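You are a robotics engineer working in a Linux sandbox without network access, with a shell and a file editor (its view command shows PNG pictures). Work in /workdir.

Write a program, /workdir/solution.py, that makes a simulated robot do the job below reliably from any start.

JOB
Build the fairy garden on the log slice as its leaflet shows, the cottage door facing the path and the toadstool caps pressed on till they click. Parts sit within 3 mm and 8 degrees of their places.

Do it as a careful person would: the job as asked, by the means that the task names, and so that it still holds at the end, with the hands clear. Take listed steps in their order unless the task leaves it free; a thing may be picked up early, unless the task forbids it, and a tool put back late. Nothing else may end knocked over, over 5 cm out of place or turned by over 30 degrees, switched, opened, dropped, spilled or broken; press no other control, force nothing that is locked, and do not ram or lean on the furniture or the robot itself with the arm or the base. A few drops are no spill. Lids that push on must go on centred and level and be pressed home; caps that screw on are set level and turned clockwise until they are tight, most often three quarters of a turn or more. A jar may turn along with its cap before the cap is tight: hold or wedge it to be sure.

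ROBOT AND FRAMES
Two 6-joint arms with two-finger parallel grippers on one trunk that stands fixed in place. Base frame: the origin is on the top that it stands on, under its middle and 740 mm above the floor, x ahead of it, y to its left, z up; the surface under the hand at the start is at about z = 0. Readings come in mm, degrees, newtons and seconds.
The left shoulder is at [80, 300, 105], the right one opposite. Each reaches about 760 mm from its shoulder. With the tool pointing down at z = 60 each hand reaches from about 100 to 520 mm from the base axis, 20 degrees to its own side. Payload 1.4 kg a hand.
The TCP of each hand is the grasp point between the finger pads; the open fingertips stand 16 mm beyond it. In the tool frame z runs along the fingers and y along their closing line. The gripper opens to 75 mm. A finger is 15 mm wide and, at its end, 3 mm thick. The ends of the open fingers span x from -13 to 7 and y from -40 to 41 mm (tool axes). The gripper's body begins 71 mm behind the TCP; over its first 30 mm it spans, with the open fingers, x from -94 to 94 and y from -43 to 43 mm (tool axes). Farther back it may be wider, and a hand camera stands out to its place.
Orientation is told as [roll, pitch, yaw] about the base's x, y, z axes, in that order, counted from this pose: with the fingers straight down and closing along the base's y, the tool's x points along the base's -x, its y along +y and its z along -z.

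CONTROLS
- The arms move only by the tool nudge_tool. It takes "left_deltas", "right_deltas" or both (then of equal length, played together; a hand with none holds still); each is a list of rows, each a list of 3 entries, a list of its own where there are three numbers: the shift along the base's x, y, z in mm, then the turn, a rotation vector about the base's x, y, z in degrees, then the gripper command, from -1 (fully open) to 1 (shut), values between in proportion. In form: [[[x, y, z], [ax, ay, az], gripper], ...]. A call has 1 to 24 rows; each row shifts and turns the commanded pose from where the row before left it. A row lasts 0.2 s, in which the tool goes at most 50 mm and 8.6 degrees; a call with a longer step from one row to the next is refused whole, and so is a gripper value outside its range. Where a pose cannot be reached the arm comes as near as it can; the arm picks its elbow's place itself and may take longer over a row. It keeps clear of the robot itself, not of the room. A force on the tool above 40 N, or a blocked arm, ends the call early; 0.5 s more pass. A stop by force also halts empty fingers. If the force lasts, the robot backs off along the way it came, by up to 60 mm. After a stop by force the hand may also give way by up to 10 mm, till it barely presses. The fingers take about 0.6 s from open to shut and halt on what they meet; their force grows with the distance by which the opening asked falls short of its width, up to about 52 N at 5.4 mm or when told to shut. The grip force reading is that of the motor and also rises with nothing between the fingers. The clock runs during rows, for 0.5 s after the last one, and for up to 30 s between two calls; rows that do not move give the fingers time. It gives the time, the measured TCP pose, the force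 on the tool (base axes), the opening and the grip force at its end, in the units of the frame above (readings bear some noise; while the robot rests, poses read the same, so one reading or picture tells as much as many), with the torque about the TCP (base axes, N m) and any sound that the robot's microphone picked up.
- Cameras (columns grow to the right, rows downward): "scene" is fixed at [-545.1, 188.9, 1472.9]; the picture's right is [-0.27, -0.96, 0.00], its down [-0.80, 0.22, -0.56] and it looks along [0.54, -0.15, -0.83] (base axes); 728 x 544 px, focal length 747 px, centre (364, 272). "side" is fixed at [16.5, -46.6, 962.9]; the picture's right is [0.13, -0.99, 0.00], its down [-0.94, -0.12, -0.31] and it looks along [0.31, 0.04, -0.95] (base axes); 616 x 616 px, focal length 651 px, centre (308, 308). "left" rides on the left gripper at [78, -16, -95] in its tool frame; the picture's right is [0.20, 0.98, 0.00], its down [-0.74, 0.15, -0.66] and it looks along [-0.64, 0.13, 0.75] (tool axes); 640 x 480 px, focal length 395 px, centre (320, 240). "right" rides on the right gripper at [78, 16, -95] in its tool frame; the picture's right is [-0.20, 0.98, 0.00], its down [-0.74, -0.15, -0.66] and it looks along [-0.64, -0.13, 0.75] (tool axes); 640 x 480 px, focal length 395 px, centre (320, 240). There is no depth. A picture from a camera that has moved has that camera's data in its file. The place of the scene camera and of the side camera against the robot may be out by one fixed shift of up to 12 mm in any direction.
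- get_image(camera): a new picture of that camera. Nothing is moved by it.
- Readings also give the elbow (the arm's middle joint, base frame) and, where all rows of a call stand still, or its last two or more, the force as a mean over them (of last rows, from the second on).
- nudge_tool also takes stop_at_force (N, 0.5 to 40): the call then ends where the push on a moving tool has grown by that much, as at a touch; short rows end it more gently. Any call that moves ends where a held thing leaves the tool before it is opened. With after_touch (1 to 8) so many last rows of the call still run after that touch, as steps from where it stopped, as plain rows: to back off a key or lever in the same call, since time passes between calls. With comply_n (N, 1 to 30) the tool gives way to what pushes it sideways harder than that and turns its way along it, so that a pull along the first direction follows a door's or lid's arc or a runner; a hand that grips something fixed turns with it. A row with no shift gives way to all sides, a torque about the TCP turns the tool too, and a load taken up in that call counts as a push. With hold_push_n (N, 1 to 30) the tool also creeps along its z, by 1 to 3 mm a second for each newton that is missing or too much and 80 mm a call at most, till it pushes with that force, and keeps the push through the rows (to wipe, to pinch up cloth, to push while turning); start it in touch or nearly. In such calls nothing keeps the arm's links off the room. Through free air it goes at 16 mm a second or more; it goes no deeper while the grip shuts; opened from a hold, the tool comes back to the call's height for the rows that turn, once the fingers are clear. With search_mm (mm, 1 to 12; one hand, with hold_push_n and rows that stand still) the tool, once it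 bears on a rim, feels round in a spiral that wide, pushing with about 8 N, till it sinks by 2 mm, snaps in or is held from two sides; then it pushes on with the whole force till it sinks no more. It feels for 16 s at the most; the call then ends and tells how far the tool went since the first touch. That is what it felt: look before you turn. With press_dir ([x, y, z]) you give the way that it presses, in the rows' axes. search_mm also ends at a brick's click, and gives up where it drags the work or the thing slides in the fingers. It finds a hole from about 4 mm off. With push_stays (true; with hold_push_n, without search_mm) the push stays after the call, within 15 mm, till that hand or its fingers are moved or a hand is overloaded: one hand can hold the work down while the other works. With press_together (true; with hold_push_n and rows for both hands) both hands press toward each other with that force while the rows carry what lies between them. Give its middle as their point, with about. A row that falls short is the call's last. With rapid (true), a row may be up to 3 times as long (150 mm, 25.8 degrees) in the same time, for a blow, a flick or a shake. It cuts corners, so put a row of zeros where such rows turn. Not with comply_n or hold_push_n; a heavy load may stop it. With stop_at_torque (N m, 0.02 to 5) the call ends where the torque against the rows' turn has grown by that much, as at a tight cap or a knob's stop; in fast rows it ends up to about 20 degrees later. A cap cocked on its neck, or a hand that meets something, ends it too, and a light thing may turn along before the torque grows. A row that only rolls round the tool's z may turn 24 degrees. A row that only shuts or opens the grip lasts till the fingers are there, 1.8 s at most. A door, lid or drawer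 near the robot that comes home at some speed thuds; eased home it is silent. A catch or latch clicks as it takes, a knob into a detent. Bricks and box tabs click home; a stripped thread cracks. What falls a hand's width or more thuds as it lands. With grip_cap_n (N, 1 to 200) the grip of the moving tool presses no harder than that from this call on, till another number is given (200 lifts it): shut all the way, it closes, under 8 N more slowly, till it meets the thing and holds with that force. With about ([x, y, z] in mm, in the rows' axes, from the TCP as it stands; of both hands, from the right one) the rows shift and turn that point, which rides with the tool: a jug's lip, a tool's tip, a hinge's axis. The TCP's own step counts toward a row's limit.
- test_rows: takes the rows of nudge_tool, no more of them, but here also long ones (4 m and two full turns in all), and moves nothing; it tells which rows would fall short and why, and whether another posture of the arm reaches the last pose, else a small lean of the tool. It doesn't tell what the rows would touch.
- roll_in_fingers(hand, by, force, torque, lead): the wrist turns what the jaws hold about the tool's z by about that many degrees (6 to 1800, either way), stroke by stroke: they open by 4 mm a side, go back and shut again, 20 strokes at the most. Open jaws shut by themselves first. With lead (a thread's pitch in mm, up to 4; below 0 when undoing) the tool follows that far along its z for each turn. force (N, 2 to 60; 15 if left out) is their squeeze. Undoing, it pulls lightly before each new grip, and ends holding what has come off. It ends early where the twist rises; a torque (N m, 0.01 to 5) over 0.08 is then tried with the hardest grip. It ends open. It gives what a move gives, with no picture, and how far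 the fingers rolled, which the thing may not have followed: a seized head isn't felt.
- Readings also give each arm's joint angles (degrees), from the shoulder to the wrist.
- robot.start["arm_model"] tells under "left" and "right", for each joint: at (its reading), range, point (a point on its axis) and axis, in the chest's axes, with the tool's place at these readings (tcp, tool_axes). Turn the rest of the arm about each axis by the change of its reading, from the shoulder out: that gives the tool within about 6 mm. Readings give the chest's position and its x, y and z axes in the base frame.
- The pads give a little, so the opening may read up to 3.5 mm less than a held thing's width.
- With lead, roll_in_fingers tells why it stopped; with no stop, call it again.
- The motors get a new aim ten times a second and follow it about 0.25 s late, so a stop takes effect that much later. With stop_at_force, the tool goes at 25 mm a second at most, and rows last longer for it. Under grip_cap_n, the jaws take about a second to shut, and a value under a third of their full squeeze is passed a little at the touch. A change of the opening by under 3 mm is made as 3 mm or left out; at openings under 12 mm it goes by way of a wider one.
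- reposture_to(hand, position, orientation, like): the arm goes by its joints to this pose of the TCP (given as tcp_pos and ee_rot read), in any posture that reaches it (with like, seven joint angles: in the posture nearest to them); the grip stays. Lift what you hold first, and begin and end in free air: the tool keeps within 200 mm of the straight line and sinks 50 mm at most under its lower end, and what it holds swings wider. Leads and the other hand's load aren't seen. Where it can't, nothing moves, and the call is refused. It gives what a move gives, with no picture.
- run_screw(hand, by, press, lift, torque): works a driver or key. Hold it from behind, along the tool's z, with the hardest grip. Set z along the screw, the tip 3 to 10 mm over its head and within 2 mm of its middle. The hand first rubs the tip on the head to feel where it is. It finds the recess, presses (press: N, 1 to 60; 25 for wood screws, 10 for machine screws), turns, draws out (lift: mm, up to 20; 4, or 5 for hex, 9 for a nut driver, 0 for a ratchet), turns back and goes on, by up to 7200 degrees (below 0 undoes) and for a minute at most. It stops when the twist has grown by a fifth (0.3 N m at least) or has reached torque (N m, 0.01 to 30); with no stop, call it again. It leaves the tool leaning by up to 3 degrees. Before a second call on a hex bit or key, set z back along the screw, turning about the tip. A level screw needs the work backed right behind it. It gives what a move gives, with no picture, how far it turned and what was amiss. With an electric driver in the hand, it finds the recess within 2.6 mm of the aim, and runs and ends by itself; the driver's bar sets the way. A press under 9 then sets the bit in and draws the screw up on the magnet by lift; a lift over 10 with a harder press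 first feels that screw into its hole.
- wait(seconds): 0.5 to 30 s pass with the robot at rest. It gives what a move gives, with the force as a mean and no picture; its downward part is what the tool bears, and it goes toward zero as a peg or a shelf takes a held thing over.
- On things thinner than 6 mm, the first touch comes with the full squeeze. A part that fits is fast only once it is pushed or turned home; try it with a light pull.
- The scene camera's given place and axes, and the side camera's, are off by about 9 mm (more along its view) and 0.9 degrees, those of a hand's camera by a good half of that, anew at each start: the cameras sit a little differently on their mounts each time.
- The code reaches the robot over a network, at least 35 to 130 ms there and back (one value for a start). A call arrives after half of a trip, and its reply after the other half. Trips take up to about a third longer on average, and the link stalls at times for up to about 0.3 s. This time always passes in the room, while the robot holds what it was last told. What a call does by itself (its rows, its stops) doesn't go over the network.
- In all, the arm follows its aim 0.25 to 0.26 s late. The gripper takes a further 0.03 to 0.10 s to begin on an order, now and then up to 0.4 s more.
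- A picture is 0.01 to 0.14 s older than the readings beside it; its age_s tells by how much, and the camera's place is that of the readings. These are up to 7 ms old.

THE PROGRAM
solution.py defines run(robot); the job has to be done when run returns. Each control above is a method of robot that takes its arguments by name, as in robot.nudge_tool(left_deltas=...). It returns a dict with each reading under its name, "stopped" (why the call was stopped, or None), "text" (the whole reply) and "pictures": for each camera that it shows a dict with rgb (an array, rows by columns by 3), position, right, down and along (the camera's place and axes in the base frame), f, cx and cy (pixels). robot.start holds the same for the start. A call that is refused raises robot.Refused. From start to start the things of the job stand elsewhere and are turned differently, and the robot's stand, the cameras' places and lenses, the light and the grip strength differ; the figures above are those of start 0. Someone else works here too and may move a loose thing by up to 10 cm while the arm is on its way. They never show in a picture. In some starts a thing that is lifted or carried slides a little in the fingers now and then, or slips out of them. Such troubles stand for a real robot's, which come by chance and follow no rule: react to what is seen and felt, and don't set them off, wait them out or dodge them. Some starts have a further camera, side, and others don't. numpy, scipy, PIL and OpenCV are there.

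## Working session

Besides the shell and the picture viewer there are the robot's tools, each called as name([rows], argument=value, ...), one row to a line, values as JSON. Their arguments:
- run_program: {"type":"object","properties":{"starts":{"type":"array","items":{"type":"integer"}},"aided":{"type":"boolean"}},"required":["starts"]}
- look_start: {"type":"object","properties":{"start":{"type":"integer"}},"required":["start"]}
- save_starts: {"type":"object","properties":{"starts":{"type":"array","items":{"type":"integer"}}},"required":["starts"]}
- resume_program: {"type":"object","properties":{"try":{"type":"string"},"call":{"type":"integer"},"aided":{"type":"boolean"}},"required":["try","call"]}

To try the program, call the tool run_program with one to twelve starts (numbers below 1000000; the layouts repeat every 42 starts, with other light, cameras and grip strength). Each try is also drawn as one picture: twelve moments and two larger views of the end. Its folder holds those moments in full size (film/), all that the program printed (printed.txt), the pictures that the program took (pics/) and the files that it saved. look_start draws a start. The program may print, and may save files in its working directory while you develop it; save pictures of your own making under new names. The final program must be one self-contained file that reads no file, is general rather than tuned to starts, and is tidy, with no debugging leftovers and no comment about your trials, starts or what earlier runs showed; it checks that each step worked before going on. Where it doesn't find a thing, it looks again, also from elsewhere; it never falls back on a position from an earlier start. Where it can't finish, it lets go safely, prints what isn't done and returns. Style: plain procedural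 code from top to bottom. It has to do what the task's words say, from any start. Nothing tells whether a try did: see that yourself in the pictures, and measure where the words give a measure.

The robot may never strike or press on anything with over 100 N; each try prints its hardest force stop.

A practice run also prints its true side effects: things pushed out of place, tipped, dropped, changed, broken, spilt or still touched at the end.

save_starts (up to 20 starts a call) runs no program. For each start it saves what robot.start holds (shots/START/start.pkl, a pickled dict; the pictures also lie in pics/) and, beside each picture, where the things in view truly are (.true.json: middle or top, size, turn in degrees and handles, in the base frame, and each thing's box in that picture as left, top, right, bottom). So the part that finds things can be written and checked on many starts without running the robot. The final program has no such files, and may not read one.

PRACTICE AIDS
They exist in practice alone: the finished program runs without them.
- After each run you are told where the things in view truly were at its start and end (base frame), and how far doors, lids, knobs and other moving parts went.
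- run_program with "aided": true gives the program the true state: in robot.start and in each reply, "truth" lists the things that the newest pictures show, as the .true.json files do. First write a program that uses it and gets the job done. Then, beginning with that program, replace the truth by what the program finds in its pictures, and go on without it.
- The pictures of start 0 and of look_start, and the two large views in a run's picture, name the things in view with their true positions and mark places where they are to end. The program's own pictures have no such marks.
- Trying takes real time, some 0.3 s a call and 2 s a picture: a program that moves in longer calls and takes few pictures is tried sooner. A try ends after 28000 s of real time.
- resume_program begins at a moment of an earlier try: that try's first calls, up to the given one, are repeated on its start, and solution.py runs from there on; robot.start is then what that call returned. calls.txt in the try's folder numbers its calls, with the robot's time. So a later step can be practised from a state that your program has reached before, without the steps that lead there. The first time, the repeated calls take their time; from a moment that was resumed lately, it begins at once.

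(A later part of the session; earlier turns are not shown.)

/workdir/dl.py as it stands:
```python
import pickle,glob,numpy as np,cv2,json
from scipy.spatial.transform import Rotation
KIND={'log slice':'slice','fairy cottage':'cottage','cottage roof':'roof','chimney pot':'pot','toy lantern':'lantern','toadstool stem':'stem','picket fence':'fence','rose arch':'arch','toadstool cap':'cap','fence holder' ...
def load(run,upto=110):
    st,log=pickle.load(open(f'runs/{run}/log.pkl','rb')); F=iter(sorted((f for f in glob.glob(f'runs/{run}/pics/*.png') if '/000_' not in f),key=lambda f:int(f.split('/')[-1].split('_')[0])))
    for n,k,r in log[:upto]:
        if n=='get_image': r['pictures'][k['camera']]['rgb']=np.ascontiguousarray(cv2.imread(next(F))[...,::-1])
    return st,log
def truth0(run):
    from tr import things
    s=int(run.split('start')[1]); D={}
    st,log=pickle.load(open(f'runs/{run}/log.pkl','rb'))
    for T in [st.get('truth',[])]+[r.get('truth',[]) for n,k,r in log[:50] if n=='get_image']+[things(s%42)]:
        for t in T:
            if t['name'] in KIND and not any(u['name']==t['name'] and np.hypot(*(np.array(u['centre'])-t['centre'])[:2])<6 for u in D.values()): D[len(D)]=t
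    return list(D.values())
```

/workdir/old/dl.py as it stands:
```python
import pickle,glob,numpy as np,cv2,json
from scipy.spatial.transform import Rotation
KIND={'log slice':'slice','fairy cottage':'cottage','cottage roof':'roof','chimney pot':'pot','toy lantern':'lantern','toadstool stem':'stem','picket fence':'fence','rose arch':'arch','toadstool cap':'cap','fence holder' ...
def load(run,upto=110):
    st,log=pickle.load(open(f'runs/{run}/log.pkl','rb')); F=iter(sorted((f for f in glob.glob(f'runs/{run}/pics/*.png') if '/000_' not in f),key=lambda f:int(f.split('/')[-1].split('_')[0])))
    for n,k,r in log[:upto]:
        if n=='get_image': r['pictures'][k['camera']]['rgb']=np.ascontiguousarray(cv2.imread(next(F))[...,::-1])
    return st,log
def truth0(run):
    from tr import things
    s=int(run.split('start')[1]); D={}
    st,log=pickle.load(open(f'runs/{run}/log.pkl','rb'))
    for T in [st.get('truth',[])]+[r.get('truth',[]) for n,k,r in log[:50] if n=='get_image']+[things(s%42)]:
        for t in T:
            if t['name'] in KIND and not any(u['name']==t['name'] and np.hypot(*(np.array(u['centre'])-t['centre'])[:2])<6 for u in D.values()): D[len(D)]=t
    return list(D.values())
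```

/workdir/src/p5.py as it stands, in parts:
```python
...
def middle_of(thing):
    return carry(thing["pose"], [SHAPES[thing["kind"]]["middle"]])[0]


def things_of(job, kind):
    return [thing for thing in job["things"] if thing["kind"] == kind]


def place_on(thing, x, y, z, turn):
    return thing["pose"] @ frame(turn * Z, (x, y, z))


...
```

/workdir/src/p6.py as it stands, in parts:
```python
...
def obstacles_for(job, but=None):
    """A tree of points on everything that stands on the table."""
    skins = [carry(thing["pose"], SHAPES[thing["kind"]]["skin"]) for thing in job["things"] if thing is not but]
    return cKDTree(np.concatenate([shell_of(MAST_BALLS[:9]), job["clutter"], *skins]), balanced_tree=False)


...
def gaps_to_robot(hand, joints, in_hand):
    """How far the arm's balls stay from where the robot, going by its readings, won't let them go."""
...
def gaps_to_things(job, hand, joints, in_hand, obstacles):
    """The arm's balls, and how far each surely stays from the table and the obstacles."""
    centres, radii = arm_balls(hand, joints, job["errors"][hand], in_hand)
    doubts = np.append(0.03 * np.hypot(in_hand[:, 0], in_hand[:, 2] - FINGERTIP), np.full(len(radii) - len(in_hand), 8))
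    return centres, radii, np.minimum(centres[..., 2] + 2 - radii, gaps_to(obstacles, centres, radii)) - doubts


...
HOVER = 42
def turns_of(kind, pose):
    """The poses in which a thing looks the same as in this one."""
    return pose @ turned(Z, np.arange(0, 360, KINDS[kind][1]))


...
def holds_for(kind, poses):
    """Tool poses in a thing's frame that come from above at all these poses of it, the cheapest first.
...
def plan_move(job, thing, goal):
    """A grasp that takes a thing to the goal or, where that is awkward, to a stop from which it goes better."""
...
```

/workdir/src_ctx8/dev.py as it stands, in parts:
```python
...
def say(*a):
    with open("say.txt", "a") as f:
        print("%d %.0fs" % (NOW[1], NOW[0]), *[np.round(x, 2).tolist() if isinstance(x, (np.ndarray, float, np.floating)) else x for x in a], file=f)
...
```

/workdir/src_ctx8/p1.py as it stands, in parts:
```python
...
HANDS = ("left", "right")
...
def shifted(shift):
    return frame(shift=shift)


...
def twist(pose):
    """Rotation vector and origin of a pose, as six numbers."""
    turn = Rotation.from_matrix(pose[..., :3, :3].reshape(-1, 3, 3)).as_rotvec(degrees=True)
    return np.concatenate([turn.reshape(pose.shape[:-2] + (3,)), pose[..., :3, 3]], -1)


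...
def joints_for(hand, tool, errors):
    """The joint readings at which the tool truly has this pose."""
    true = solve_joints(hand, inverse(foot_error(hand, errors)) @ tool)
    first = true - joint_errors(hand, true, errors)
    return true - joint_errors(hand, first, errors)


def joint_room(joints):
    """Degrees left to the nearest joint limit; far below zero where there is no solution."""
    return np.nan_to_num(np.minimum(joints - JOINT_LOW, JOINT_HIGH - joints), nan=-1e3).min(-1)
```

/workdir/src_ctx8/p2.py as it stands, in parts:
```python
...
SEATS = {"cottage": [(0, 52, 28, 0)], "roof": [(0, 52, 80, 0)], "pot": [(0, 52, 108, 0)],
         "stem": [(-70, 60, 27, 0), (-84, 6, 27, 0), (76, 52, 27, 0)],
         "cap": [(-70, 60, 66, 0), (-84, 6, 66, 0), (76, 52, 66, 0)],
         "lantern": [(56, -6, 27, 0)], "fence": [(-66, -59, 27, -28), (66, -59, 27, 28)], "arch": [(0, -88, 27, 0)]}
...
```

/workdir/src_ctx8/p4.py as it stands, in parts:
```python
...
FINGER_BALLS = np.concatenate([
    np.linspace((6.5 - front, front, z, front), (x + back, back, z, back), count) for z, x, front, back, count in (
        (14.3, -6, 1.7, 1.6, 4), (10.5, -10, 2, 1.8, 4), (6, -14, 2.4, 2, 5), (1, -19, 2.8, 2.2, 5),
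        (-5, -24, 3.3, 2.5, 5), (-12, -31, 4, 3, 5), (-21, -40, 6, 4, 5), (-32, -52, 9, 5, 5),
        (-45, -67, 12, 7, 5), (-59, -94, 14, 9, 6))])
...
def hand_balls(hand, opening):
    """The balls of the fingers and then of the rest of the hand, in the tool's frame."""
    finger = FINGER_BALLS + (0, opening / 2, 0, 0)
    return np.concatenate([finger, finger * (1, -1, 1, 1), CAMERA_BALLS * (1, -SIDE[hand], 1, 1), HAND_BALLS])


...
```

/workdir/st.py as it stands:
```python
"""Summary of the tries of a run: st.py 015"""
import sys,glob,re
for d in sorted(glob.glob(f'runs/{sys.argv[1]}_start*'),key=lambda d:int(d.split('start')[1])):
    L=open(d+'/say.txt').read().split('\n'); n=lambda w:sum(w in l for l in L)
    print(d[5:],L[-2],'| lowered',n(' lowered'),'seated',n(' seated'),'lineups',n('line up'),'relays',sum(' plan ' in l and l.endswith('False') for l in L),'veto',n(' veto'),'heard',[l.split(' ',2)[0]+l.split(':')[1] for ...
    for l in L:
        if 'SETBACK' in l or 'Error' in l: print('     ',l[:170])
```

```bash
cd /workdir && cat src/p2.py src/p4.py; python fv.py 019_start37 692,711,726,747
```

```text
# ---------------------------------------------------------------- shapes

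def block(colour, xs, ys, zs):
    return colour, grid(xs, ys, zs)


def lathe(colour, *profile, at=(0, 0), sides=24):
    """A turned piece from its (radius, height) profile."""
    angles = np.linspace(0, 2 * np.pi, sides, endpoint=False)
    return colour, np.array([(at[0] + r * np.cos(a), at[1] + r * np.sin(a), z) for r, z in profile for a in angles])


def prism(colour, outline, ys):
    """A piece with this (x, z) outline, drawn out along y."""
    return colour, np.array([(x, y, z) for x, z in outline for y in ys], float)


def placed(piece, pose):
    return piece[0], carry(pose, piece[1])


def solid(pieces):
    """Faces, edges and extent of a shape that is made of coloured convex pieces."""
    hulls = [ConvexHull(corners) for _, corners in pieces]
    ends, sides = [], []
    for hull in (hull for hull, (colour, _) in zip(hulls, pieces) if colour not in RAGGED):
        for index, (triangle, neighbours) in enumerate(zip(hull.simplices, hull.neighbors)):
            for corner, neighbour in enumerate(neighbours):
                normals = hull.equations[[index, neighbour], :3]
                if neighbour > index and normals[0] @ normals[1] < 0.9999:
                    ends.append(hull.points[np.delete(triangle, corner)])
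                    sides.append(normals)
    faces = [np.unique(hull.equations.round(6), axis=0) for hull in hulls]
    most = max(map(len, faces))
    corners = np.concatenate([hull.points for hull in hulls])
    middles = np.array([(hull.min_bound + hull.max_bound) / 2 for hull in hulls])
    middle = (corners.min(0) + corners.max(0)) / 2
    return {"faces": np.array([np.pad(planes, ((0, most - len(planes)), (0, 0)), "edge") for planes in faces]),
            "colours": np.array([COLOUR_NAMES.index(colour) for colour, _ in pieces]),
            "middles": middles, "radii": np.array([length(h.points - m).max() for h, m in zip(hulls, middles)]),
            "pieces": [hull.points[hull.vertices] for hull in hulls], "corners": corners, "middle": middle,
            "radius": length(corners - middle).max(), "ends": np.array(ends), "sides": np.array(sides)}


def with_skin(shape, step):
    """Adds points on the shape's surface, about a step apart."""
    low, high = shape["corners"].min(0), shape["corners"].max(0)
    skin = []
    for axis, sign in grid(range(3), (1, -1)).astype(int):
        spans = [np.linspace(a + 0.3, b - 0.3, int((b - a) / step) + 2) for a, b in zip(low, high)]
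        spans[axis] = [(low if sign > 0 else high)[axis]]
        eye = shape["middle"] - 5000 * sign * np.eye(3)[axis]
        rays = unit(grid(*spans) - eye)
        depth, owner, _, normal = cast([(shape, shifted(-eye))], rays)
        skin.append((eye + rays * depth[:, None])[(owner == 0) & (abs(normal[:, axis]) > 0.5)])
    return {**shape, "skin": np.concatenate(skin)}


def cast(scene, rays):
    """What rays from the origin meet first among the (shape, pose) pairs: depth, index, colour and normal."""
    depth, owner = np.full(len(rays), 1e4), np.full(len(rays), -1)
    colour, normal = np.full(len(rays), -1), np.zeros((len(rays), 3))
    directions = unit(rays)
    for index, (shape, pose) in enumerate(scene):
        middles = carry(pose, shape["middles"])
        along = np.maximum(directions @ middles.T, 0)
        ray, piece = np.nonzero((middles ** 2).sum(1) - along ** 2 < shape["radii"] ** 2)
        if not len(ray):
            continue
        normals = shape["faces"][..., :3] @ pose[:3, :3].T
        inside = normals @ pose[:3, 3] - shape["faces"][..., 3] - 0.04
        slope = (normals[piece] @ rays[ray, :, None])[..., 0]
        crossing = inside[piece] / np.where(slope == 0, -1e-9, slope)
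        entries = np.where(slope <= 0, crossing, -1e9)
        entry = entries.max(1)
        hits = np.nonzero((entry < np.where(slope <= 0, 1e9, crossing).min(1)) & (entry > 0) & (entry < depth[ray]))[0]
        hits = hits[np.argsort(-entry[hits])]
        ray, piece = ray[hits], piece[hits]
        depth[ray], owner[ray], colour[ray] = entry[hits], index, shape["colours"][piece]
        normal[ray] = normals[piece, entries[hits].argmax(1)]
    return depth, owner, colour, normal


def half_round(radius, height, count):
    return [(radius * np.cos(a), height + radius * np.sin(a)) for a in np.linspace(0, np.pi, count)]


def pegs(colour):
    return [lathe(colour, (1.7, 0), (2.9, 1.5), (2.9, 11), at=(x, 0), sides=12) for x in (-22, 22)]


def hole(at, radius, top):
    return lathe("dark", (radius, top - 1), (radius, top), at=at, sides=16)


def stone(number):
    corners = lathe("stone", (1, 37.5), (1, 38.8), sides=7)[1] * (10.7, 8.4, 1)
    return placed(("stone", corners), frame(23.5 * number * Z, (3 * (-1) ** number, 12 - 24 * number, 0)))


def finger_pieces(opening, depth):
    tip = [(6.9, 0.1, 15.9), (-5.3, 0.1, 15.9), (5.7, 3.1, 14.2), (-5, 2.5, 14.2)]
    waist = [(6, 0.1, -11.4), (5.8, 7.5, -11.4), (-30.1, 0.9, -11.4), (-29, 3, -11.4)]
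    root = waist + np.array([(0, 0, -1), (0, 0.413, -1), (-0.92, 0.066, -1), (-0.92, 0.09, -1)]) * (depth - 11.4)
    return [("grey", (np.array(corners) + opening / 2 * Y) * (1, side, 1))
            for corners in (tip + waist, [*waist, *root]) for side in (1, -1)]


# Where the parts go, in the frame of the slice: x, y, height of the part's foot, and turn.
SEATS = {"cottage": [(0, 52, 28, 0)], "roof": [(0, 52, 80, 0)], "pot": [(0, 52, 108, 0)],
         "stem": [(-70, 60, 27, 0), (-84, 6, 27, 0), (76, 52, 27, 0)],
         "cap": [(-70, 60, 66, 0), (-84, 6, 66, 0), (76, 52, 66, 0)],
         "lantern": [(56, -6, 27, 0)], "fence": [(-66, -59, 27, -28), (66, -59, 27, 28)], "arch": [(0, -88, 27, 0)]}
ARCH_RIMS = list(zip(half_round(18, 55, 7), half_round(26, 55, 7)))

PIECES = {
    "slice": [lathe("bark", (121, 0), (121, 36.2), sides=32), lathe("rings", (112, 34), (112, 36.8), sides=32)]
    + [hole(seat[:2], 5.2, 37) for seat in SEATS["stem"]] + [hole(SEATS["lantern"][0][:2], 4.2, 37)]
    + [hole(carry(frame(turn * Z, (x, y, 0)), [peg * X])[0, :2], 3.3, 37)
       for x, y, _, turn in SEATS["fence"] + SEATS["arch"] for peg in (-22, 22)]
    + [stone(number) for number in range(4)]
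    + [lathe("leaf", (r, 36), (r, 38 + 0.6 * r), (r / 2, 38 + r), at=(x, y), sides=8)
       for x, y, r in ((-40, 96, 11), (41, 96, 12), (96, 6, 13), (-35, -17, 15))],
    "cottage": [block("cream", (-25, 25), (-22, 22), (0, 60)), block("shade", (-20, 20), (-16.5, 16.5), (59, 60.1)),
                prism("blue", [(-8.3, 11), (8.3, 11)] + half_round(8.3, 34, 7), (-22.3, -21))]
    + [block("yellow", xs, ys, (32.3, 46.2)) for side in (1, -1)
       for xs, ys in (((11.2 * side, 21.6 * side), (-22.3, -21)), ((24 * side, 25.3 * side), (-5.2, 5.2)))],
    "roof": [block("wood", (-18.5, 18.5), (-15.7, 15.7), (0, 8)), hole((0, 0), 4.2, 38.4),
             prism("brown", [(side * x, z) for side in (1, -1) for x, z in ((33.4, 8), (33.4, 12.7), (9, 38.3))],
                   (-27.3, 27.3))],
    "pot": [lathe("orange", (2.7, 0), (3.7, 1), (3.7, 10)), lathe("orange", (7.4, 10), (7, 30.2)),
            lathe("orange", (8.5, 30.2), (8.5, 34)), lathe("black", (5.35, 33), (5.35, 34.1))],
    "stem": [lathe("white", (3.5, 0), (4.85, 1.3), (4.85, 11)), lathe("white", (8.5, 11), (7.2, 39)),
             lathe("white", (4, 39), (4, 45.7), (2.7, 47))],
    "cap": [lathe("red", (16.1, 0), (16.1, 8.1), (14.7, 11.5), (12.3, 14.5), (8.5, 17), (4, 18.4), (1, 19), sides=32)],
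    "lantern": [lathe("black", (2.8, 0), (3.8, 1), (3.8, 11)), lathe("black", (7, 11), (2.8, 20.6)),
                lathe("black", (2.8, 20.6), (2.8, 57.6), sides=16), lathe("black", (6.9, 57.6), (6.9, 60.4)),
                lathe("yellow", (6.9, 60.4), (6.8, 71.5)), lathe("black", (7.9, 71.5), (7.9, 73.4), (1.8, 79.5))],
    "fence": pegs("white") + [block("white", (-22, 22), (-1.8, 1.8), (z - 2.5, z + 2.5)) for z in (18, 32)]
    + [prism("white", [(x - 4, 11.5), (x + 4, 11.5), (x + 4, 42.4), (x, 46.5), (x - 4, 42.4)], (-3.4, 3.4))
       for x in range(-22, 23, 11)],
    "arch": pegs("green") + [block("green", (18 * side, 26 * side), (-5, 5), (11, 55)) for side in (1, -1)]
    + [prism("green", first + second, (-5, 5)) for first, second in zip(ARCH_RIMS, ARCH_RIMS[1:])],
    "fence holder": [block("wood", (-45, 45), (-62, 62), (0, 20))],
    "peg holder": [block("wood", (-105, 105), (-25, 25), (0, 20))],
}
SKIN_STEPS = {"slice": 5, "fence holder": 5, "peg holder": 5, "cottage": 3.5, "roof": 3.5}
SHAPES = {kind: with_skin(solid(pieces), SKIN_STEPS.get(kind, 2.5)) for kind, pieces in PIECES.items()}

# For each kind: its main colour, the turn about its own axis that leaves it the same, and the ways it can rest.
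UPRIGHT, ON_FACE, UPSIDE_DOWN = (0, 0, 0), (90, 0, 0), (180, 0, 0)
KINDS = {
    "slice": ("rings", 360, [UPRIGHT]),
    "fence holder": ("wood", 180, [UPRIGHT]), "peg holder": ("wood", 180, [UPRIGHT]),
    "cottage": ("cream", 360, [UPRIGHT, ON_FACE, (-90, 0, 0), (0, 90, 0), (0, -90, 0), UPSIDE_DOWN]),
    "roof": ("brown", 180, [UPRIGHT, ON_FACE, (0, 28, 0), (0, 134, 0), UPSIDE_DOWN]),
    "pot": ("orange", 15, [UPRIGHT, (87, 0, 0), UPSIDE_DOWN]), "stem": ("white", 15, [UPRIGHT, (93, 0, 0)]),
    "cap": ("red", 15, [UPRIGHT, UPSIDE_DOWN]), "lantern": ("yellow", 15, [(89, 0, 0)]),
    "fence": ("white", 180, [ON_FACE]), "arch": ("green", 180, [ON_FACE]),
}
# How many there are of each kind, in the order in which they are looked for.
COUNTS = {"slice": 1, "fence holder": 1, "peg holder": 1, "cottage": 1, "roof": 1, "fence": 2, "arch": 1, "stem": 3,
          "cap": 3, "lantern": 1, "pot": 1}
# The things that others stand on or in: the heights of their tops, and their holes.
TOPS = {"slice": 38, "fence holder": 20, "peg holder": 20}
SOCKETS = {"slice": SEATS, "fence holder": {kind: [(0, y, 9, 0) for y in (-44, 0, 44)] for kind in ("fence", "arch")},
           "peg holder": {kind: [(x, 0, 9.5, 0) for x in range(-84, 85, 42)] for kind in ("lantern", "pot")}}


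# ---------------------------------------------------------------- the robot's bulk, as balls (x, y, z, radius)

FINGER_BALLS = np.concatenate([
    np.linspace((6.5 - front, front, z, front), (x + back, back, z, back), count) for z, x, front, back, count in (
        (14.3, -6, 1.7, 1.6, 4), (10.5, -10, 2, 1.8, 4), (6, -14, 2.4, 2, 5), (1, -19, 2.8, 2.2, 5),
        (-5, -24, 3.3, 2.5, 5), (-12, -31, 4, 3, 5), (-21, -40, 6, 4, 5), (-32, -52, 9, 5, 5),
        (-45, -67, 12, 7, 5), (-59, -94, 14, 9, 6))])
HAND_BALLS = np.concatenate([np.c_[grid((-80, -55, -32, -8), (-30, 0, 30), [-78]), np.full(12, 16)],
                             np.linspace((-44, 0, -105, 32), (-44, 0, -185, 32), 4)])
CAMERA_BALLS = np.array([(0, 0, -115, 10), (22, 4, -113, 10), (44, 8, -110, 10), (64, 12, -107, 10),
                         (87, 18, -105, 22)])
LINK_BALLS = [np.linspace((0, 0, -85, 36), (10, 0, 0, 50), 3), np.linspace((0, 0, 45, 38), (0, 0, 264, 42), 6),
              np.linspace((-60, 0, 30, 38), (-60, 0, 245, 40), 6),
              np.array([(0, 0, 40, 36), (-45, 0, 74.5, 34), (-70, 0, 74.5, 38)])]
MAST_BALLS = np.concatenate([np.c_[grid((-17, 17), (-17, 17), (10, 32)), np.full(8, 25)], [(0, 0, 70, 38)],
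                             np.linspace((0, 0, 100, 28), (-120, 0, 400, 28), 9)])


def hand_balls(hand, opening):
    """The balls of the fingers and then of the rest of the hand, in the tool's frame."""
    finger = FINGER_BALLS + (0, opening / 2, 0, 0)
    return np.concatenate([finger, finger * (1, -1, 1, 1), CAMERA_BALLS * (1, -SIDE[hand], 1, 1), HAND_BALLS])


def arm_balls(hand, joints, errors, in_hand):
    """Centres and radii of the balls in the hand and then of the links from the wrist down, in the base frame."""
    links = true_links(hand, joints, errors)
    groups = [(links[..., 5, :, :] @ WRIST_TO_TCP, in_hand)]
    groups += [(links[..., index, :, :], LINK_BALLS[index]) for index in (3, 2, 1, 0)]
    return (np.concatenate([carry(pose, balls[:, :3]) for pose, balls in groups], -2),
            np.concatenate([balls[:, 3] for _, balls in groups]))
```

View /workdir/v/a.png

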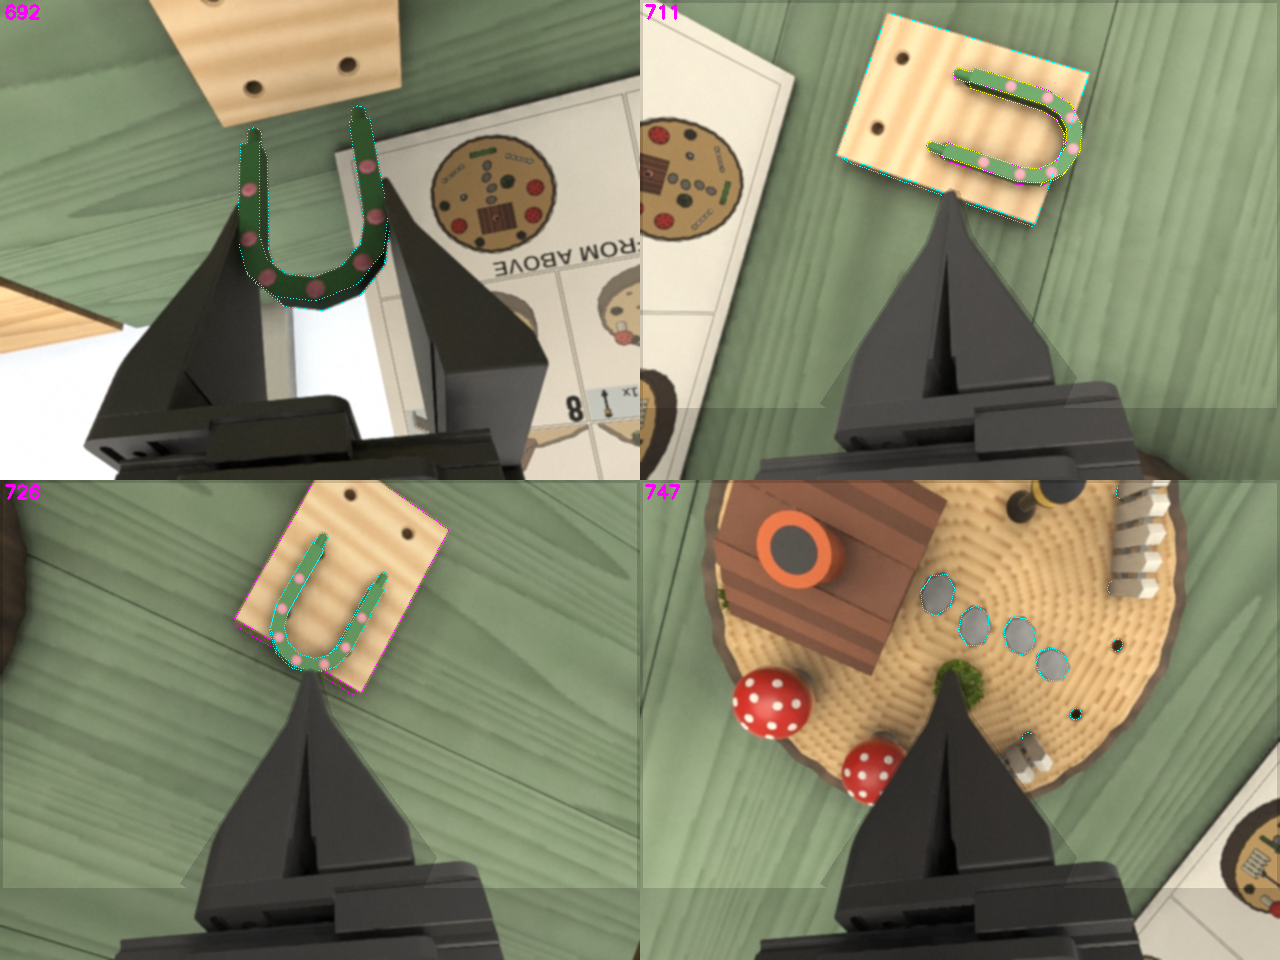

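```bash
cd /workdir && cat > t11.py <<'E'
from off2 import *
job=pickle.load(open('runs/019_start37/job.pkl','rb')); job['shunned']={h:[] for h in HANDS}
t=things_of(job,'arch')[0]; goal=place_on(things_of(job,'slice')[0],*SEATS['arch'][0])
ob=obstacles_for(job,t); hand='right'
names=['fA']*len(FINGER_BALLS)+['fB']*len(FINGER_BALLS)+['cam']*5+['hand']*16+['link']*30
print(middle_of(t),t['pose'].round(2),twist(goal))
for hold in holds_for('arch',[t['pose'],goal]):
    ih=hand_balls(hand,hold['opening'])
    for pose in (t['pose'],goal):
        tools=turns_of('arch',pose)@hold['hold']
        J=joints_for(hand,shifted(np.outer((0,14,HOVER),Z))[:,None]@tools,job['errors'][hand]); room=joint_room(J).min(0)
        out=[]
        for i in range(2):
            if tools[i,2,2]>-0.35: continue
            if room[i]<2: out.append('room %d %s'%(room[i],J[0,i].round())); continue
            g=gaps_to_things(job,hand,J[:,i],ih,ob)[2].min(0)[:-3]; o=gaps_to_robot(hand,J[:,i],ih)[...,:-3].min(0)
            out.append('lean %d %d/%d:%s%.1f,%s%.0f'%(np.degrees(np.arcsin(-tools[i,2,0])),J[0,i,4],J[0,i,5],names[g.argmin()],g.min(),names[o.argmin()],o.min()))
        print(round(hold['cost'],1),hold['width'],out,end=' | ')
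    print()
print(plan_move(job,t,goal).get('cost'))
E
python t11.py
```

```text
[ 387.52 -435.85   25.  ] [[  -0.08    0.     -1.    427.87]
 [  -1.     -0.      0.08 -439.25]
 [   0.      1.      0.     25.  ]
 [   0.      0.      0.      1.  ]] [   0.      0.     89.85  370.52 -160.36   27.  ]
4.8 52 ['room -36 [-34.  -7. 147.  12.  76. 155.]'] | 4.8 52 ['room -1000 [nan nan nan nan nan nan]', 'lean 56 119/21:cam-24.7,fA45'] | 
4.8 52 ['room -36 [-35.  -7. 150.   7.  74. 155.]'] | 4.8 52 ['room -1000 [nan nan nan nan nan nan]', 'lean 53 117/22:cam-25.0,fA45'] | 
4.8 52 ['room -36 [-33.  -6. 144.  17.  77. 155.]'] | 4.8 52 ['room -1000 [nan nan nan nan nan nan]', 'lean 59 121/20:cam-24.8,fA45'] | 
4.8 52 ['room -36 [-35.  -8. 153.   1.  72. 155.]'] | 4.8 52 ['room -1000 [nan nan nan nan nan nan]', 'lean 50 116/22:cam-24.7,fA45'] | 
4.9 52 ['room -36 [-32.  -5. 141.  21.  79. 155.]'] | 4.9 52 ['room -1000 [nan nan nan nan nan nan]', 'lean 62 123/19:cam-20.2,fA45'] | 
4.9 52 ['room -36 [-36.  -7. 156.  -4.  70. 155.]'] | 4.9 52 ['room -1000 [  18.   64.   25.  139.   77. -169.]', 'lean 47 114/23:cam-24.3,fA45'] | 
4.9 52 ['room -37 [-31.  -4. 138.  26.  80. 155.]'] | 4.9 52 ['room -1000 [nan nan nan nan nan nan]', 'lean 65 125/18:cam-23.3,fA45'] | 
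5.0 52 ['room -37 [-37.  -6. 158. -10.  69. 155.]'] | 5.0 52 ['room -1000 [  18.   58.   35.  132.   77. -168.]', 'lean 44 112/23:cam-23.5,fA45'] | 
5.0 52 ['lean 44 73/-18:fA1.9,fA45'] | 5.0 52 ['room -30 [  41.  -16.  149.   12.  118. -148.]', 'room -1000 [nan nan nan nan nan nan]'] | 
5.0 52 ['lean 47 72/-18:fA2.0,fA45'] | 5.0 52 ['room -29 [  40.  -16.  146.   17.  116. -148.]', 'room -1000 [nan nan nan nan nan nan]'] | 
5.1 52 ['lean 41 74/-18:fA1.8,fA45'] | 5.1 52 ['room -30 [  42.  -16.  151.    7.  120. -149.]', 'room -1000 [nan nan nan nan nan nan]'] | 
5.1 52 ['lean 50 70/-18:fA2.1,fA45'] | 5.1 52 ['room -29 [  39.  -15.  143.   22.  114. -148.]', 'room -1000 [nan nan nan nan nan nan]'] | 
5.1 52 ['lean 38 76/-19:fA1.8,fA45'] | 5.1 52 ['room -31 [  43.  -16.  154.    1.  122. -150.]', 'room -1000 [nan nan nan nan nan nan]'] | 
5.1 52 ['lean 53 68/-17:fA2.3,fA45'] | 5.1 52 ['room -29 [  38.  -15.  140.   27.  112. -148.]', 'room -1000 [nan nan nan nan nan nan]'] | 
5.2 52 ['room -37 [-38.  -5. 161. -17.  67. 156.]'] | 5.2 52 ['room -1000 [  18.   53.   42.  127.   78. -167.]', 'lean 41 110/24:cam-23.7,fA45'] | 
5.2 52 ['lean 35 77/-19:fA1.7,fA45'] | 5.2 52 ['room -32 [  43.  -15.  157.   -5.  124. -151.]', 'room -1000 [nan nan nan nan nan nan]'] | 
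5.2 52 ['lean 56 67/-17:cam-4.9,fA45'] | 5.2 52 ['room -29 [  37.  -14.  137.   31.  109. -148.]', 'room -1000 [nan nan nan nan nan nan]'] | 
5.3 52 ['room -38 [-39.  -3. 163. -24.  65. 156.]'] | 5.3 52 ['room -48 [  19.   49.   48.  122.   78. -166.]', 'lean 38 108/24:cam-18.0,fA45'] | 
5.3 52 ['lean 32 79/-19:fA1.6,fA45'] | 5.3 52 ['room -33 [  44.  -13.  159.  -12.  126. -152.]', 'room -1000 [nan nan nan nan nan nan]'] | 
5.4 52 ['lean 59 65/-16:cam-12.5,fA45'] | 5.4 52 ['room -29 [  36.  -12.  134.   35.  107. -148.]', 'room -1000 [nan nan nan nan nan nan]'] | 
5.5 52 ['lean 29 80/-19:fA1.6,fA45'] | 5.5 52 ['room -35 [  45.  -11.  162.  -20.  128. -153.]', 'room -1000 [nan nan nan nan nan nan]'] | 
5.5 52 ['room -39 [-40.  -0. 166. -33.  63. 157.]'] | 5.5 52 ['room -46 [  19.   45.   53.  118.   79. -165.]', 'lean 35 106/24:cam-15.8,fA45'] | 
5.6 52 ['lean 62 64/-15:cam-20.0,fA45'] | 5.6 52 ['room -30 [  35.  -11.  131.   39.  105. -148.]', 'room -1000 [ 17.  61.  29. 117.  82.  15.]'] | 
5.7 52 ['lean 26 81/-18:fA1.5,fA45'] | 5.7 52 ['room -37 [  45.   -8.  164.  -28.  130. -155.]', 'room -1000 [nan nan nan nan nan nan]'] | 
5.8 52 ['room -40 [-40.   4. 168. -41.  62. 158.]'] | 5.8 52 ['room -45 [  20.   41.   58.  113.   80. -164.]', 'lean 32 105/24:cam-15.7,fA45'] | 
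5.8 52 ['lean 65 62/-14:cam-27.5,fA45'] | 5.8 52 ['room -30 [  34.   -9.  127.   43.  103. -148.]', 'room -1000 [ 17.  56.  37. 111.  83.  16.]'] | 
5.9 52 ['lean 23 82/-18:fA1.5,fA45'] | 5.9 52 ['room -39 [  45.   -4.  166.  -38.  131. -157.]', 'room -1000 [nan nan nan nan nan nan]'] | 
6.1 52 ['room -41 [-41.   9. 170. -51.  60. 159.]'] | 6.1 52 ['room -45 [  20.   38.   62.  109.   80. -163.]', 'lean 29 103/24:cam-15.7,fA45'] | 
6.4 52 ['room -42 [-42.  15. 171. -62.  59. 160.]'] | 6.4 52 ['room -44 [  20.   35.   67.  106.   81. -162.]', 'lean 26 101/23:cam-11.3,fA45'] | 
6.8 52 ['room -43 [-42.  23. 172. -74.  57. 162.]'] | 6.8 52 ['room -43 [  21.   32.   71.  102.   82. -161.]', 'lean 23 100/23:cam-4.4,fA45'] | 
inf
```

```bash
cd /workdir && cat t7.py; cat t3.py | head -50
```

```text
from off2 import *
import off2
run=sys.argv[1]; kinds=sys.argv[2].split(',')
off2.VERB=False
job=survey_job(run)
for k in COUNTS:
    off2.VERB=k in kinds
    search(job,k)
    if k==kinds[-1]: break
print([(t['kind'],middle_of(t).round().tolist()) for t in job['things']])
"""t3.py layout seed kind index: costs of each hold at the start and the goal"""
from mock2 import *
s,seed,kind,index=int(sys.argv[1]),int(sys.argv[2]),sys.argv[3],int(sys.argv[4])
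job=truthjob(s,seed); sl=things_of(job,'slice')[0]; done=False
for k in SEATS:
    loose=things_of(job,k)
    for i,seat in enumerate(SEATS[k]):
        goal=place_on(sl,*seat); t=loose.pop(0)
        if k==kind and i==index: done=True; break
        forget(job,t); job['things'].append({'kind':k,'pose':goal})
    if done: break
obst=obstacles_for(job,t); none=cKDTree([[0,0,-999.]])
for hand in HANDS:
  for h in sorted(holds_for(kind,(t['pose'],goal)),key=lambda h:(h['width'],h['hold'][2,0]))[::2]:
    if abs(h['skew'][1,2])>.01: continue
    c=[best_tool(job,hand,turns_of(kind,P)@h['hold'],h['opening'],o)[0] for P in (t['pose'],goal) for o in (none,obst)]
    if min(c)<1e3: print(hand,h['width'],round(np.degrees(np.arcsin(-h['hold'][2,0]))),np.round(h['cost'],1),np.round(c,1))
```

```bash
cd /workdir && cat > grips.py <<'E'
import glob,re,sys,collections
C=collections.defaultdict(list)
for d in sorted(sum((glob.glob(f'runs/{r}_start*') for r in sys.argv[1:]),[])):
    try: L=open(d+'/say.txt').read().split('\n')
    except: continue
    cur=None
    for l in L:
        if ' gripped ' in l: cur=[0,0]; C[tuple(l.split()[3:5])].append(cur)
        if cur and ' lowered' in l: cur[0]+=1
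        if cur and 'line up' in l: cur[1]+=1
for k,v in sorted(C.items()): print(k,len(v),sorted(collections.Counter(a for a,b in v).items()),'lineups/lower %.1f'%(sum(b for a,b in v)/max(1,sum(a for a,b in v))))
E
python grips.py 017 018 019
```

```text
('arch', '10') 6 [(1, 5), (11, 1)] lineups/lower 4.4
('arch', '52') 26 [(0, 1), (1, 24), (2, 1)] lineups/lower 3.5
('cap', '32') 106 [(0, 3), (1, 100), (2, 1), (3, 1), (4, 1)] lineups/lower 3.9
('cottage', '44') 16 [(1, 16)] lineups/lower 3.9
('cottage', '50') 21 [(0, 2), (1, 19)] lineups/lower 3.9
('fence', '52') 36 [(1, 36)] lineups/lower 3.5
('fence', '6.8') 28 [(1, 27), (18, 1)] lineups/lower 4.1
('lantern', '15.5') 33 [(0, 1), (1, 32)] lineups/lower 4.1
('pot', '16.5') 36 [(0, 2), (1, 33), (2, 1)] lineups/lower 3.8
('pot', '17') 1 [(1, 1)] lineups/lower 3.0
('roof', '54.6') 31 [(0, 3), (1, 24), (2, 3), (18, 1)] lineups/lower 3.4
('roof', '66.8') 9 [(0, 1), (1, 7), (2, 1)] lineups/lower 3.4
('stem', '15') 6 [(0, 2), (1, 3), (2, 1)] lineups/lower 3.2
('stem', '16') 105 [(0, 4), (1, 98), (2, 2), (3, 1)] lineups/lower 3.9
('the', 'arch') 5 [(0, 5)] lineups/lower 0.0
```

```bash
cd /workdir && python st.py 017 | cut -c1-150 | grep -B1 "SETBACK" | head -40;  python st.py 018 | cut -c1-150 | grep -B1 "SETBACK" | head -50
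```

```text
017_start1 1369 1409s cpu 224.46 | lowered 8 seated 6 lineups 32 relays 1 veto 248 heard []
      199 305s SETBACK a move of the left hand ended early: stopped in row 7 (left hand): the held thing left the tool; the commanded pose is now the 
      227 352s SETBACK the pot slipped out of the fingers
      271 428s SETBACK the roof isn't where it was
      465 626s SETBACK the right arm found no free way
      940 649s SETBACK the left arm found no free way
      966 737s SETBACK no grasp was found for the stem
      1171 1061s SETBACK a move of the left hand ended early: stopped in row 7 (left hand): the held thing left the tool; the commanded pose is now th
      1202 1118s SETBACK the cap slipped out of the fingers
      1261 1198s SETBACK no grasp was found for the cap
      1281 1237s SETBACK no grasp was found for the cap
      1306 1283s SETBACK no grasp was found for the cap
      1326 1324s SETBACK no grasp was found for the cap
      1344 1357s SETBACK no grasp was found for the cap
      1366 1398s SETBACK no grasp was found for the cap
--
017_start3 693 907s cpu 84.6 | lowered 15 seated 11 lineups 44 relays 0 veto 0 heard []
      98 174s SETBACK the cottage isn't where it was
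      362 491s SETBACK the slice isn't where it was
017_start4 801 1155s cpu 122.15 | lowered 15 seated 10 lineups 65 relays 2 veto 0 heard []
      409 622s SETBACK the slice isn't where it was
      456 691s SETBACK the slice isn't where it was
017_start7 757 998s cpu 84.68 | lowered 18 seated 10 lineups 74 relays 0 veto 0 heard []
      307 432s SETBACK the stem isn't where it was
017_start8 648 900s cpu 80.16 | lowered 13 seated 10 lineups 51 relays 0 veto 0 heard []
      101 183s SETBACK the slice isn't where it was
--
017_start11 685 916s cpu 72.86 | lowered 13 seated 10 lineups 61 relays 0 veto 0 heard []
      385 524s SETBACK the cap isn't where it was
017_start12 704 986s cpu 111.76 | lowered 13 seated 10 lineups 54 relays 1 veto 0 heard []
      259 379s SETBACK a move of the left hand ended early: out of reach
017_start15 913 1446s cpu 367.39 | lowered 13 seated 10 lineups 53 relays 2 veto 0 heard []
      85 159s SETBACK the cottage isn't where it was
      702 945s SETBACK no grasp was found for the cap
      823 1148s SETBACK no grasp was found for the stem
      861 1231s SETBACK no grasp was found for the stem
      878 1294s SETBACK no grasp was found for the stem
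      895 1353s SETBACK no grasp was found for the stem
      911 1411s SETBACK no grasp was found for the stem
017_start19 766 1094s cpu 101.7 | lowered 15 seated 10 lineups 58 relays 1 veto 0 heard []
018_start13 885 897s cpu 86.32 | lowered 13 seated 10 lineups 50 relays 1 veto 123 heard []
      406 283s SETBACK a move of the left hand ended early: out of reach
018_start16 1127 1511s cpu 111.63 | lowered 31 seated 11 lineups 118 relays 0 veto 0 heard []
      93 170s SETBACK a move of the left hand ended early: stopped in row 8 (left hand): the held thing left the tool; the commanded pose is now the m
      273 390s SETBACK the roof didn't go into its seat
      370 510s SETBACK the roof didn't go into its seat
      470 631s SETBACK the roof didn't go into its seat
      513 701s SETBACK the roof slipped out of the fingers
      823 1079s SETBACK a move of the left hand ended early: out of reach
      861 1153s SETBACK the cap can't be put there as it is held
--
018_start21 823 1046s cpu 75.42 | lowered 23 seated 10 lineups 94 relays 0 veto 0 heard []
      671 844s SETBACK the arch didn't go into its seat
018_start22 637 851s cpu 79.39 | lowered 14 seated 10 lineups 47 relays 0 veto 0 heard []
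      320 445s SETBACK the stem isn't where it was
--
018_start27 707 985s cpu 87.51 | lowered 13 seated 10 lineups 44 relays 1 veto 0 heard []
      79 120s SETBACK the right fingers weren't found in their camera's pictures
--
018_start41 1715 2822s cpu 307.74 | lowered 9 seated 6 lineups 32 relays 0 veto 8 heard []
      384 550s SETBACK the stem isn't where it was
      437 653s SETBACK the fingers didn't shut on the stem as they should
      482 746s SETBACK the stem isn't where it was
      668 1077s SETBACK the right arm found no free way
      669 1081s SETBACK the right arm found no free way
      969 1486s SETBACK a lantern wasn't found
      1100 1706s SETBACK a lantern wasn't found
      1257 1986s SETBACK a stem wasn't found
      1422 2279s SETBACK a stem wasn't found
      1577 2565s SETBACK a stem wasn't found
      1713 2815s SETBACK a stem wasn't found
```

```bash
cd /workdir && grep -n "gripped arch" -A75 runs/018_start21/say.txt | grep -v follow | cut -c1-150 | head -70; tail -32 runs/018_start21/say.txt | cut -c1-150
```

```text
474:575 749s gripped arch 10 9.5 [0.46, -0.26, 0.11, 0.05, -0.96, -0.89]
476-578 752s load arch 0.65 375 [0.81, 3.48, -0.59, -1.85, 0.29, 1.38] 9.4
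477-578 752s ====== arch (0, -88, 27, 0)
478-580 752s travel right [[30.0, 4.0, 90.0, 12.0, 47.0, -32.0], [43.0, 53.0, 43.0, 24.0, 47.0, -20.0]]
480-584 759s load arch 0.64 374 [0.0, -0.0, 0.0, -0.0, 0.0, 0.0] 9.4
481-584 759s observe slice 0.0 0 0.0 0 None
482-584 759s line up [1.95, 0.81, 29.71] 9.23
484-587 763s load arch 0.69 375 [0.23, 0.07, 0.22, -0.25, -0.07, 0.29] 9.4
485-587 763s observe slice 0.0 0 0.1 0 None
486-587 763s line up [-0.09, 0.26, -3.91] 1.27
488-590 765s load arch 0.68 372 [0.0, -0.0, 0.0, -0.0, 0.0, 0.0] 9.4
489-590 765s observe slice 0.0 0 0.1 0 None
490-590 765s line up [-1.23, -0.32, -3.91] 1.75
492-593 768s load arch 0.68 372 [-0.0, -0.0, 0.0, -0.0, 0.0, 0.0] 9.4
493-593 768s observe slice 0.0 0 0.09 0 None
494-593 768s line up [-1.63, -0.0, -1.76] 1.76
496-596 770s load arch 0.66 372 [-0.0, -0.0, 0.0, -0.0, 0.0, 0.0] 9.4
497-596 770s observe slice 0.0 0 0.06 0 None
498-596 770s line up [0.36, 0.42, 1.56] 0.72
499-597 772s lowered [2.0, 3.62, 11.18] [1.4, 0.6, 1.6]
500-598 773s press 6.0 [0.7, 0.5, 7.6] [-0.41, -0.01, -0.3] [1.11, -1.3, -3.49] [-0.07, 0.08, 0.32, 0.0, 0.34, -0.19] [0.0, 3.02, 1.87, 5.85, 2.23, 0.
501-599 774s pressed [2.54, 3.58, 11.52] [1.8, 1.0, 2.0]
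503-602 777s load arch 0.68 375 [-0.23, -0.01, 0.4, 0.37, 0.11, -0.41] 9.4
504-602 777s observe slice 0.0 0 0.1 0 None
505-602 777s line up [-1.16, 0.17, 5.81] 2.19
507-605 779s load arch 0.69 380 [-0.0, -0.0, 0.0, 0.0, 0.0, 0.0] 9.4
508-605 779s observe slice 0.0 0 0.1 0 None
509-605 779s line up [0.04, 0.49, 3.95] 1.31
511-608 782s load arch 0.68 380 [-0.0, -0.0, 0.0, -0.0, 0.0, 0.0] 9.4
512-608 782s observe slice 0.0 0 0.07 0 None
513-608 782s line up [0.87, 0.54, 2.68] 1.31
515-611 784s load arch 0.68 380 [-0.0, -0.0, 0.0, -0.0, 0.0, 0.0] 9.4
516-611 784s observe slice 0.0 0 0.09 0 None
517-611 784s line up [0.35, -0.91, -4.54] 1.74
519-614 787s load arch 0.67 380 [-0.0, -0.0, 0.0, -0.0, 0.0, 0.0] 9.4
520-614 787s observe slice 0.0 0 0.09 0 None
521-614 787s line up [0.1, -0.36, -1.77] 0.66
522-615 788s lowered [1.86, 3.99, 10.38] [-2.0, -1.1, 1.6]
523-616 790s press 6.0 [0.6, 0.6, 8.4] [-0.59, 0.63, -0.64] [2.48, -1.61, -3.03] [-0.19, 0.57, -0.85, 0.95, 0.36, 0.31] [0.0, 3.02, 1.87, 5.85, 2.21, 
524-617 791s pressed [2.26, 4.16, 9.99] [-2.6, -1.9, -0.1]
526-620 794s load arch 0.69 382 [-0.17, 0.12, 0.24, 0.27, 0.06, -0.31] 9.4
527-620 794s observe slice 0.0 0 0.1 0 None
528-620 794s line up [-0.74, -1.51, 3.7] 2.03
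530-623 796s load arch 0.68 383 [-0.0, -0.0, 0.0, -0.0, 0.0, 0.0] 9.4
531-623 796s observe slice 0.0 0 0.08 0 None
532-623 796s line up [-0.16, -0.5, 1.02] 0.62
533-624 798s lowered [2.61, 4.25, 10.22] [0.8, 1.6, 2.7]
534-625 799s press 6.0 [-2.4, -2.5, 6.8] [-0.3, 0.23, -0.55] [1.41, -0.39, -4.1] [-0.02, 0.24, 0.27, -0.33, 0.48, 0.29] [0.0, 3.03, 1.87, 5.89, 2.17, 
535-626 800s pressed [3.45, 5.68, 10.05] [-1.5, -0.6, 0.7]
537-630 804s load arch 0.69 385 [-0.29, -0.07, 0.36, 0.46, 0.04, -0.45] 9.4
538-630 804s observe slice 0.0 0 0.09 0 None
539-630 804s line up [-0.6, 2.75, 2.31] 2.92
541-633 806s load arch 0.69 385 [-0.0, 0.0, 0.0, 0.0, -0.0, -0.0] 9.4
542-633 806s observe slice 0.0 0 0.08 0 None
543-633 806s line up [0.01, 0.76, -4.93] 1.68
545-637 810s load arch 0.69 385 [-0.0, 0.0, 0.0, -0.0, -0.0, -0.0] 9.4
546-637 810s observe slice 0.0 0 0.1 0 None
547-637 810s line up [-0.8, -0.22, -3.04] 1.26
549-640 813s load arch 0.69 385 [-0.0, 0.0, 0.0, -0.0, -0.0, -0.0] 9.4
783 979s load arch 0.68 385 [-0.0, 0.0, -0.0, 0.0, -0.0, 0.0] 9.4
783 979s observe slice 0.0 0 0.1 0 None
783 979s line up [0.45, 0.72, 4.15] 1.54
786 981s follow [0.68, 0.69, 0.7]
786 981s load arch 0.68 385 [-0.0, 0.0, -0.0, 0.0, -0.0, 0.0] 9.4
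786 981s observe slice 0.0 0 0.08 0 None
786 981s line up [-0.47, -0.64, -0.93] 0.85
787 983s lowered [-1.28, 0.2, 8.48] [-2.2, -2.0, 1.7]
788 984s press 6.0 [0.2, -0.1, 6.9] [-1.72, 0.81, -0.47] [0.18, -1.48, -13.03] [0.1, 1.11, -0.52, 1.42, 0.8, -0.36] [0.0, 2.99, 1.86, 5.8, 2.2, -0.04]
789 985s pressed [-3.51, -0.29, -1.64] [-2.5, -2.2, -1.2]
792 988s follow [0.64, 0.67, 0.67]
792 988s load arch 0.64 377 [0.0, 0.0, -0.0, 0.0, -0.0, -0.0] 9.4
792 988s observe slice 0.0 0 0.12 0 None
792 988s seated arch [-3.65, -0.52, -0.34] -1.0 -0.1
796 993s observe arch 0.42 0.64 0.33 246 [0.05, 0.17, 0.21, -3.02, -1.4, -0.35]
797 993s travel right [[43.0, 50.0, 43.0, 66.0, 56.0, 105.0]]
804 1004s travel right [[42.0, 45.0, 52.0, 62.0, 52.0, 93.0], [-20.0, -35.0, 95.0, 80.0, 90.0, 0.0]]
808 1013s travel left [[41.0, -8.0, 106.0, 77.0, 114.0, -99.0]]
814 1023s travel left [[-3.0, -17.0, 108.0, 81.0, 77.0, 100.0], [-9.0, -15.0, 106.0, 76.0, 69.0, 111.0]]
820 1038s stock slice 0.47 [(0.5, 0.42), (0.52, 0.49), (0.53, 0.44)]
820 1038s stock fence holder 0.66 [(0.83, 0.61)]
820 1038s stock roof 0.57 [(0.6, 0.77), (0.51, 0.74), (0.81, 0.49)]
820 1038s stock pot 0.43 [(0.46, 1.0), (0.46, 0.79)]
820 1038s stock cap 0.47 [(0.49, 1.0), (0.51, 1.0), (0.48, 0.93)]
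820 1038s stock cap 0.53 [(0.59, 0.73), (0.49, 0.67), (0.69, 0.39)]
820 1038s stock cap 0.42 [(0.49, 1.0), (0.41, 0.52)]
820 1038s stock lantern 0.68 [(0.71, 1.0), (0.74, 0.74), (0.78, 0.3)]
820 1038s stock fence 0.57 [(0.56, 0.98), (0.77, 0.51)]
820 1038s stock fence 0.57 [(0.61, 0.98), (0.64, 0.75)]
820 1038s stock arch 0.48 [(0.5, 0.98), (0.52, 0.72), (0.53, 0.45)]
821 1038s travel left [[-20.0, -35.0, 95.0, 80.0, 90.0, 0.0]]
823 1046s cpu 75.42
```

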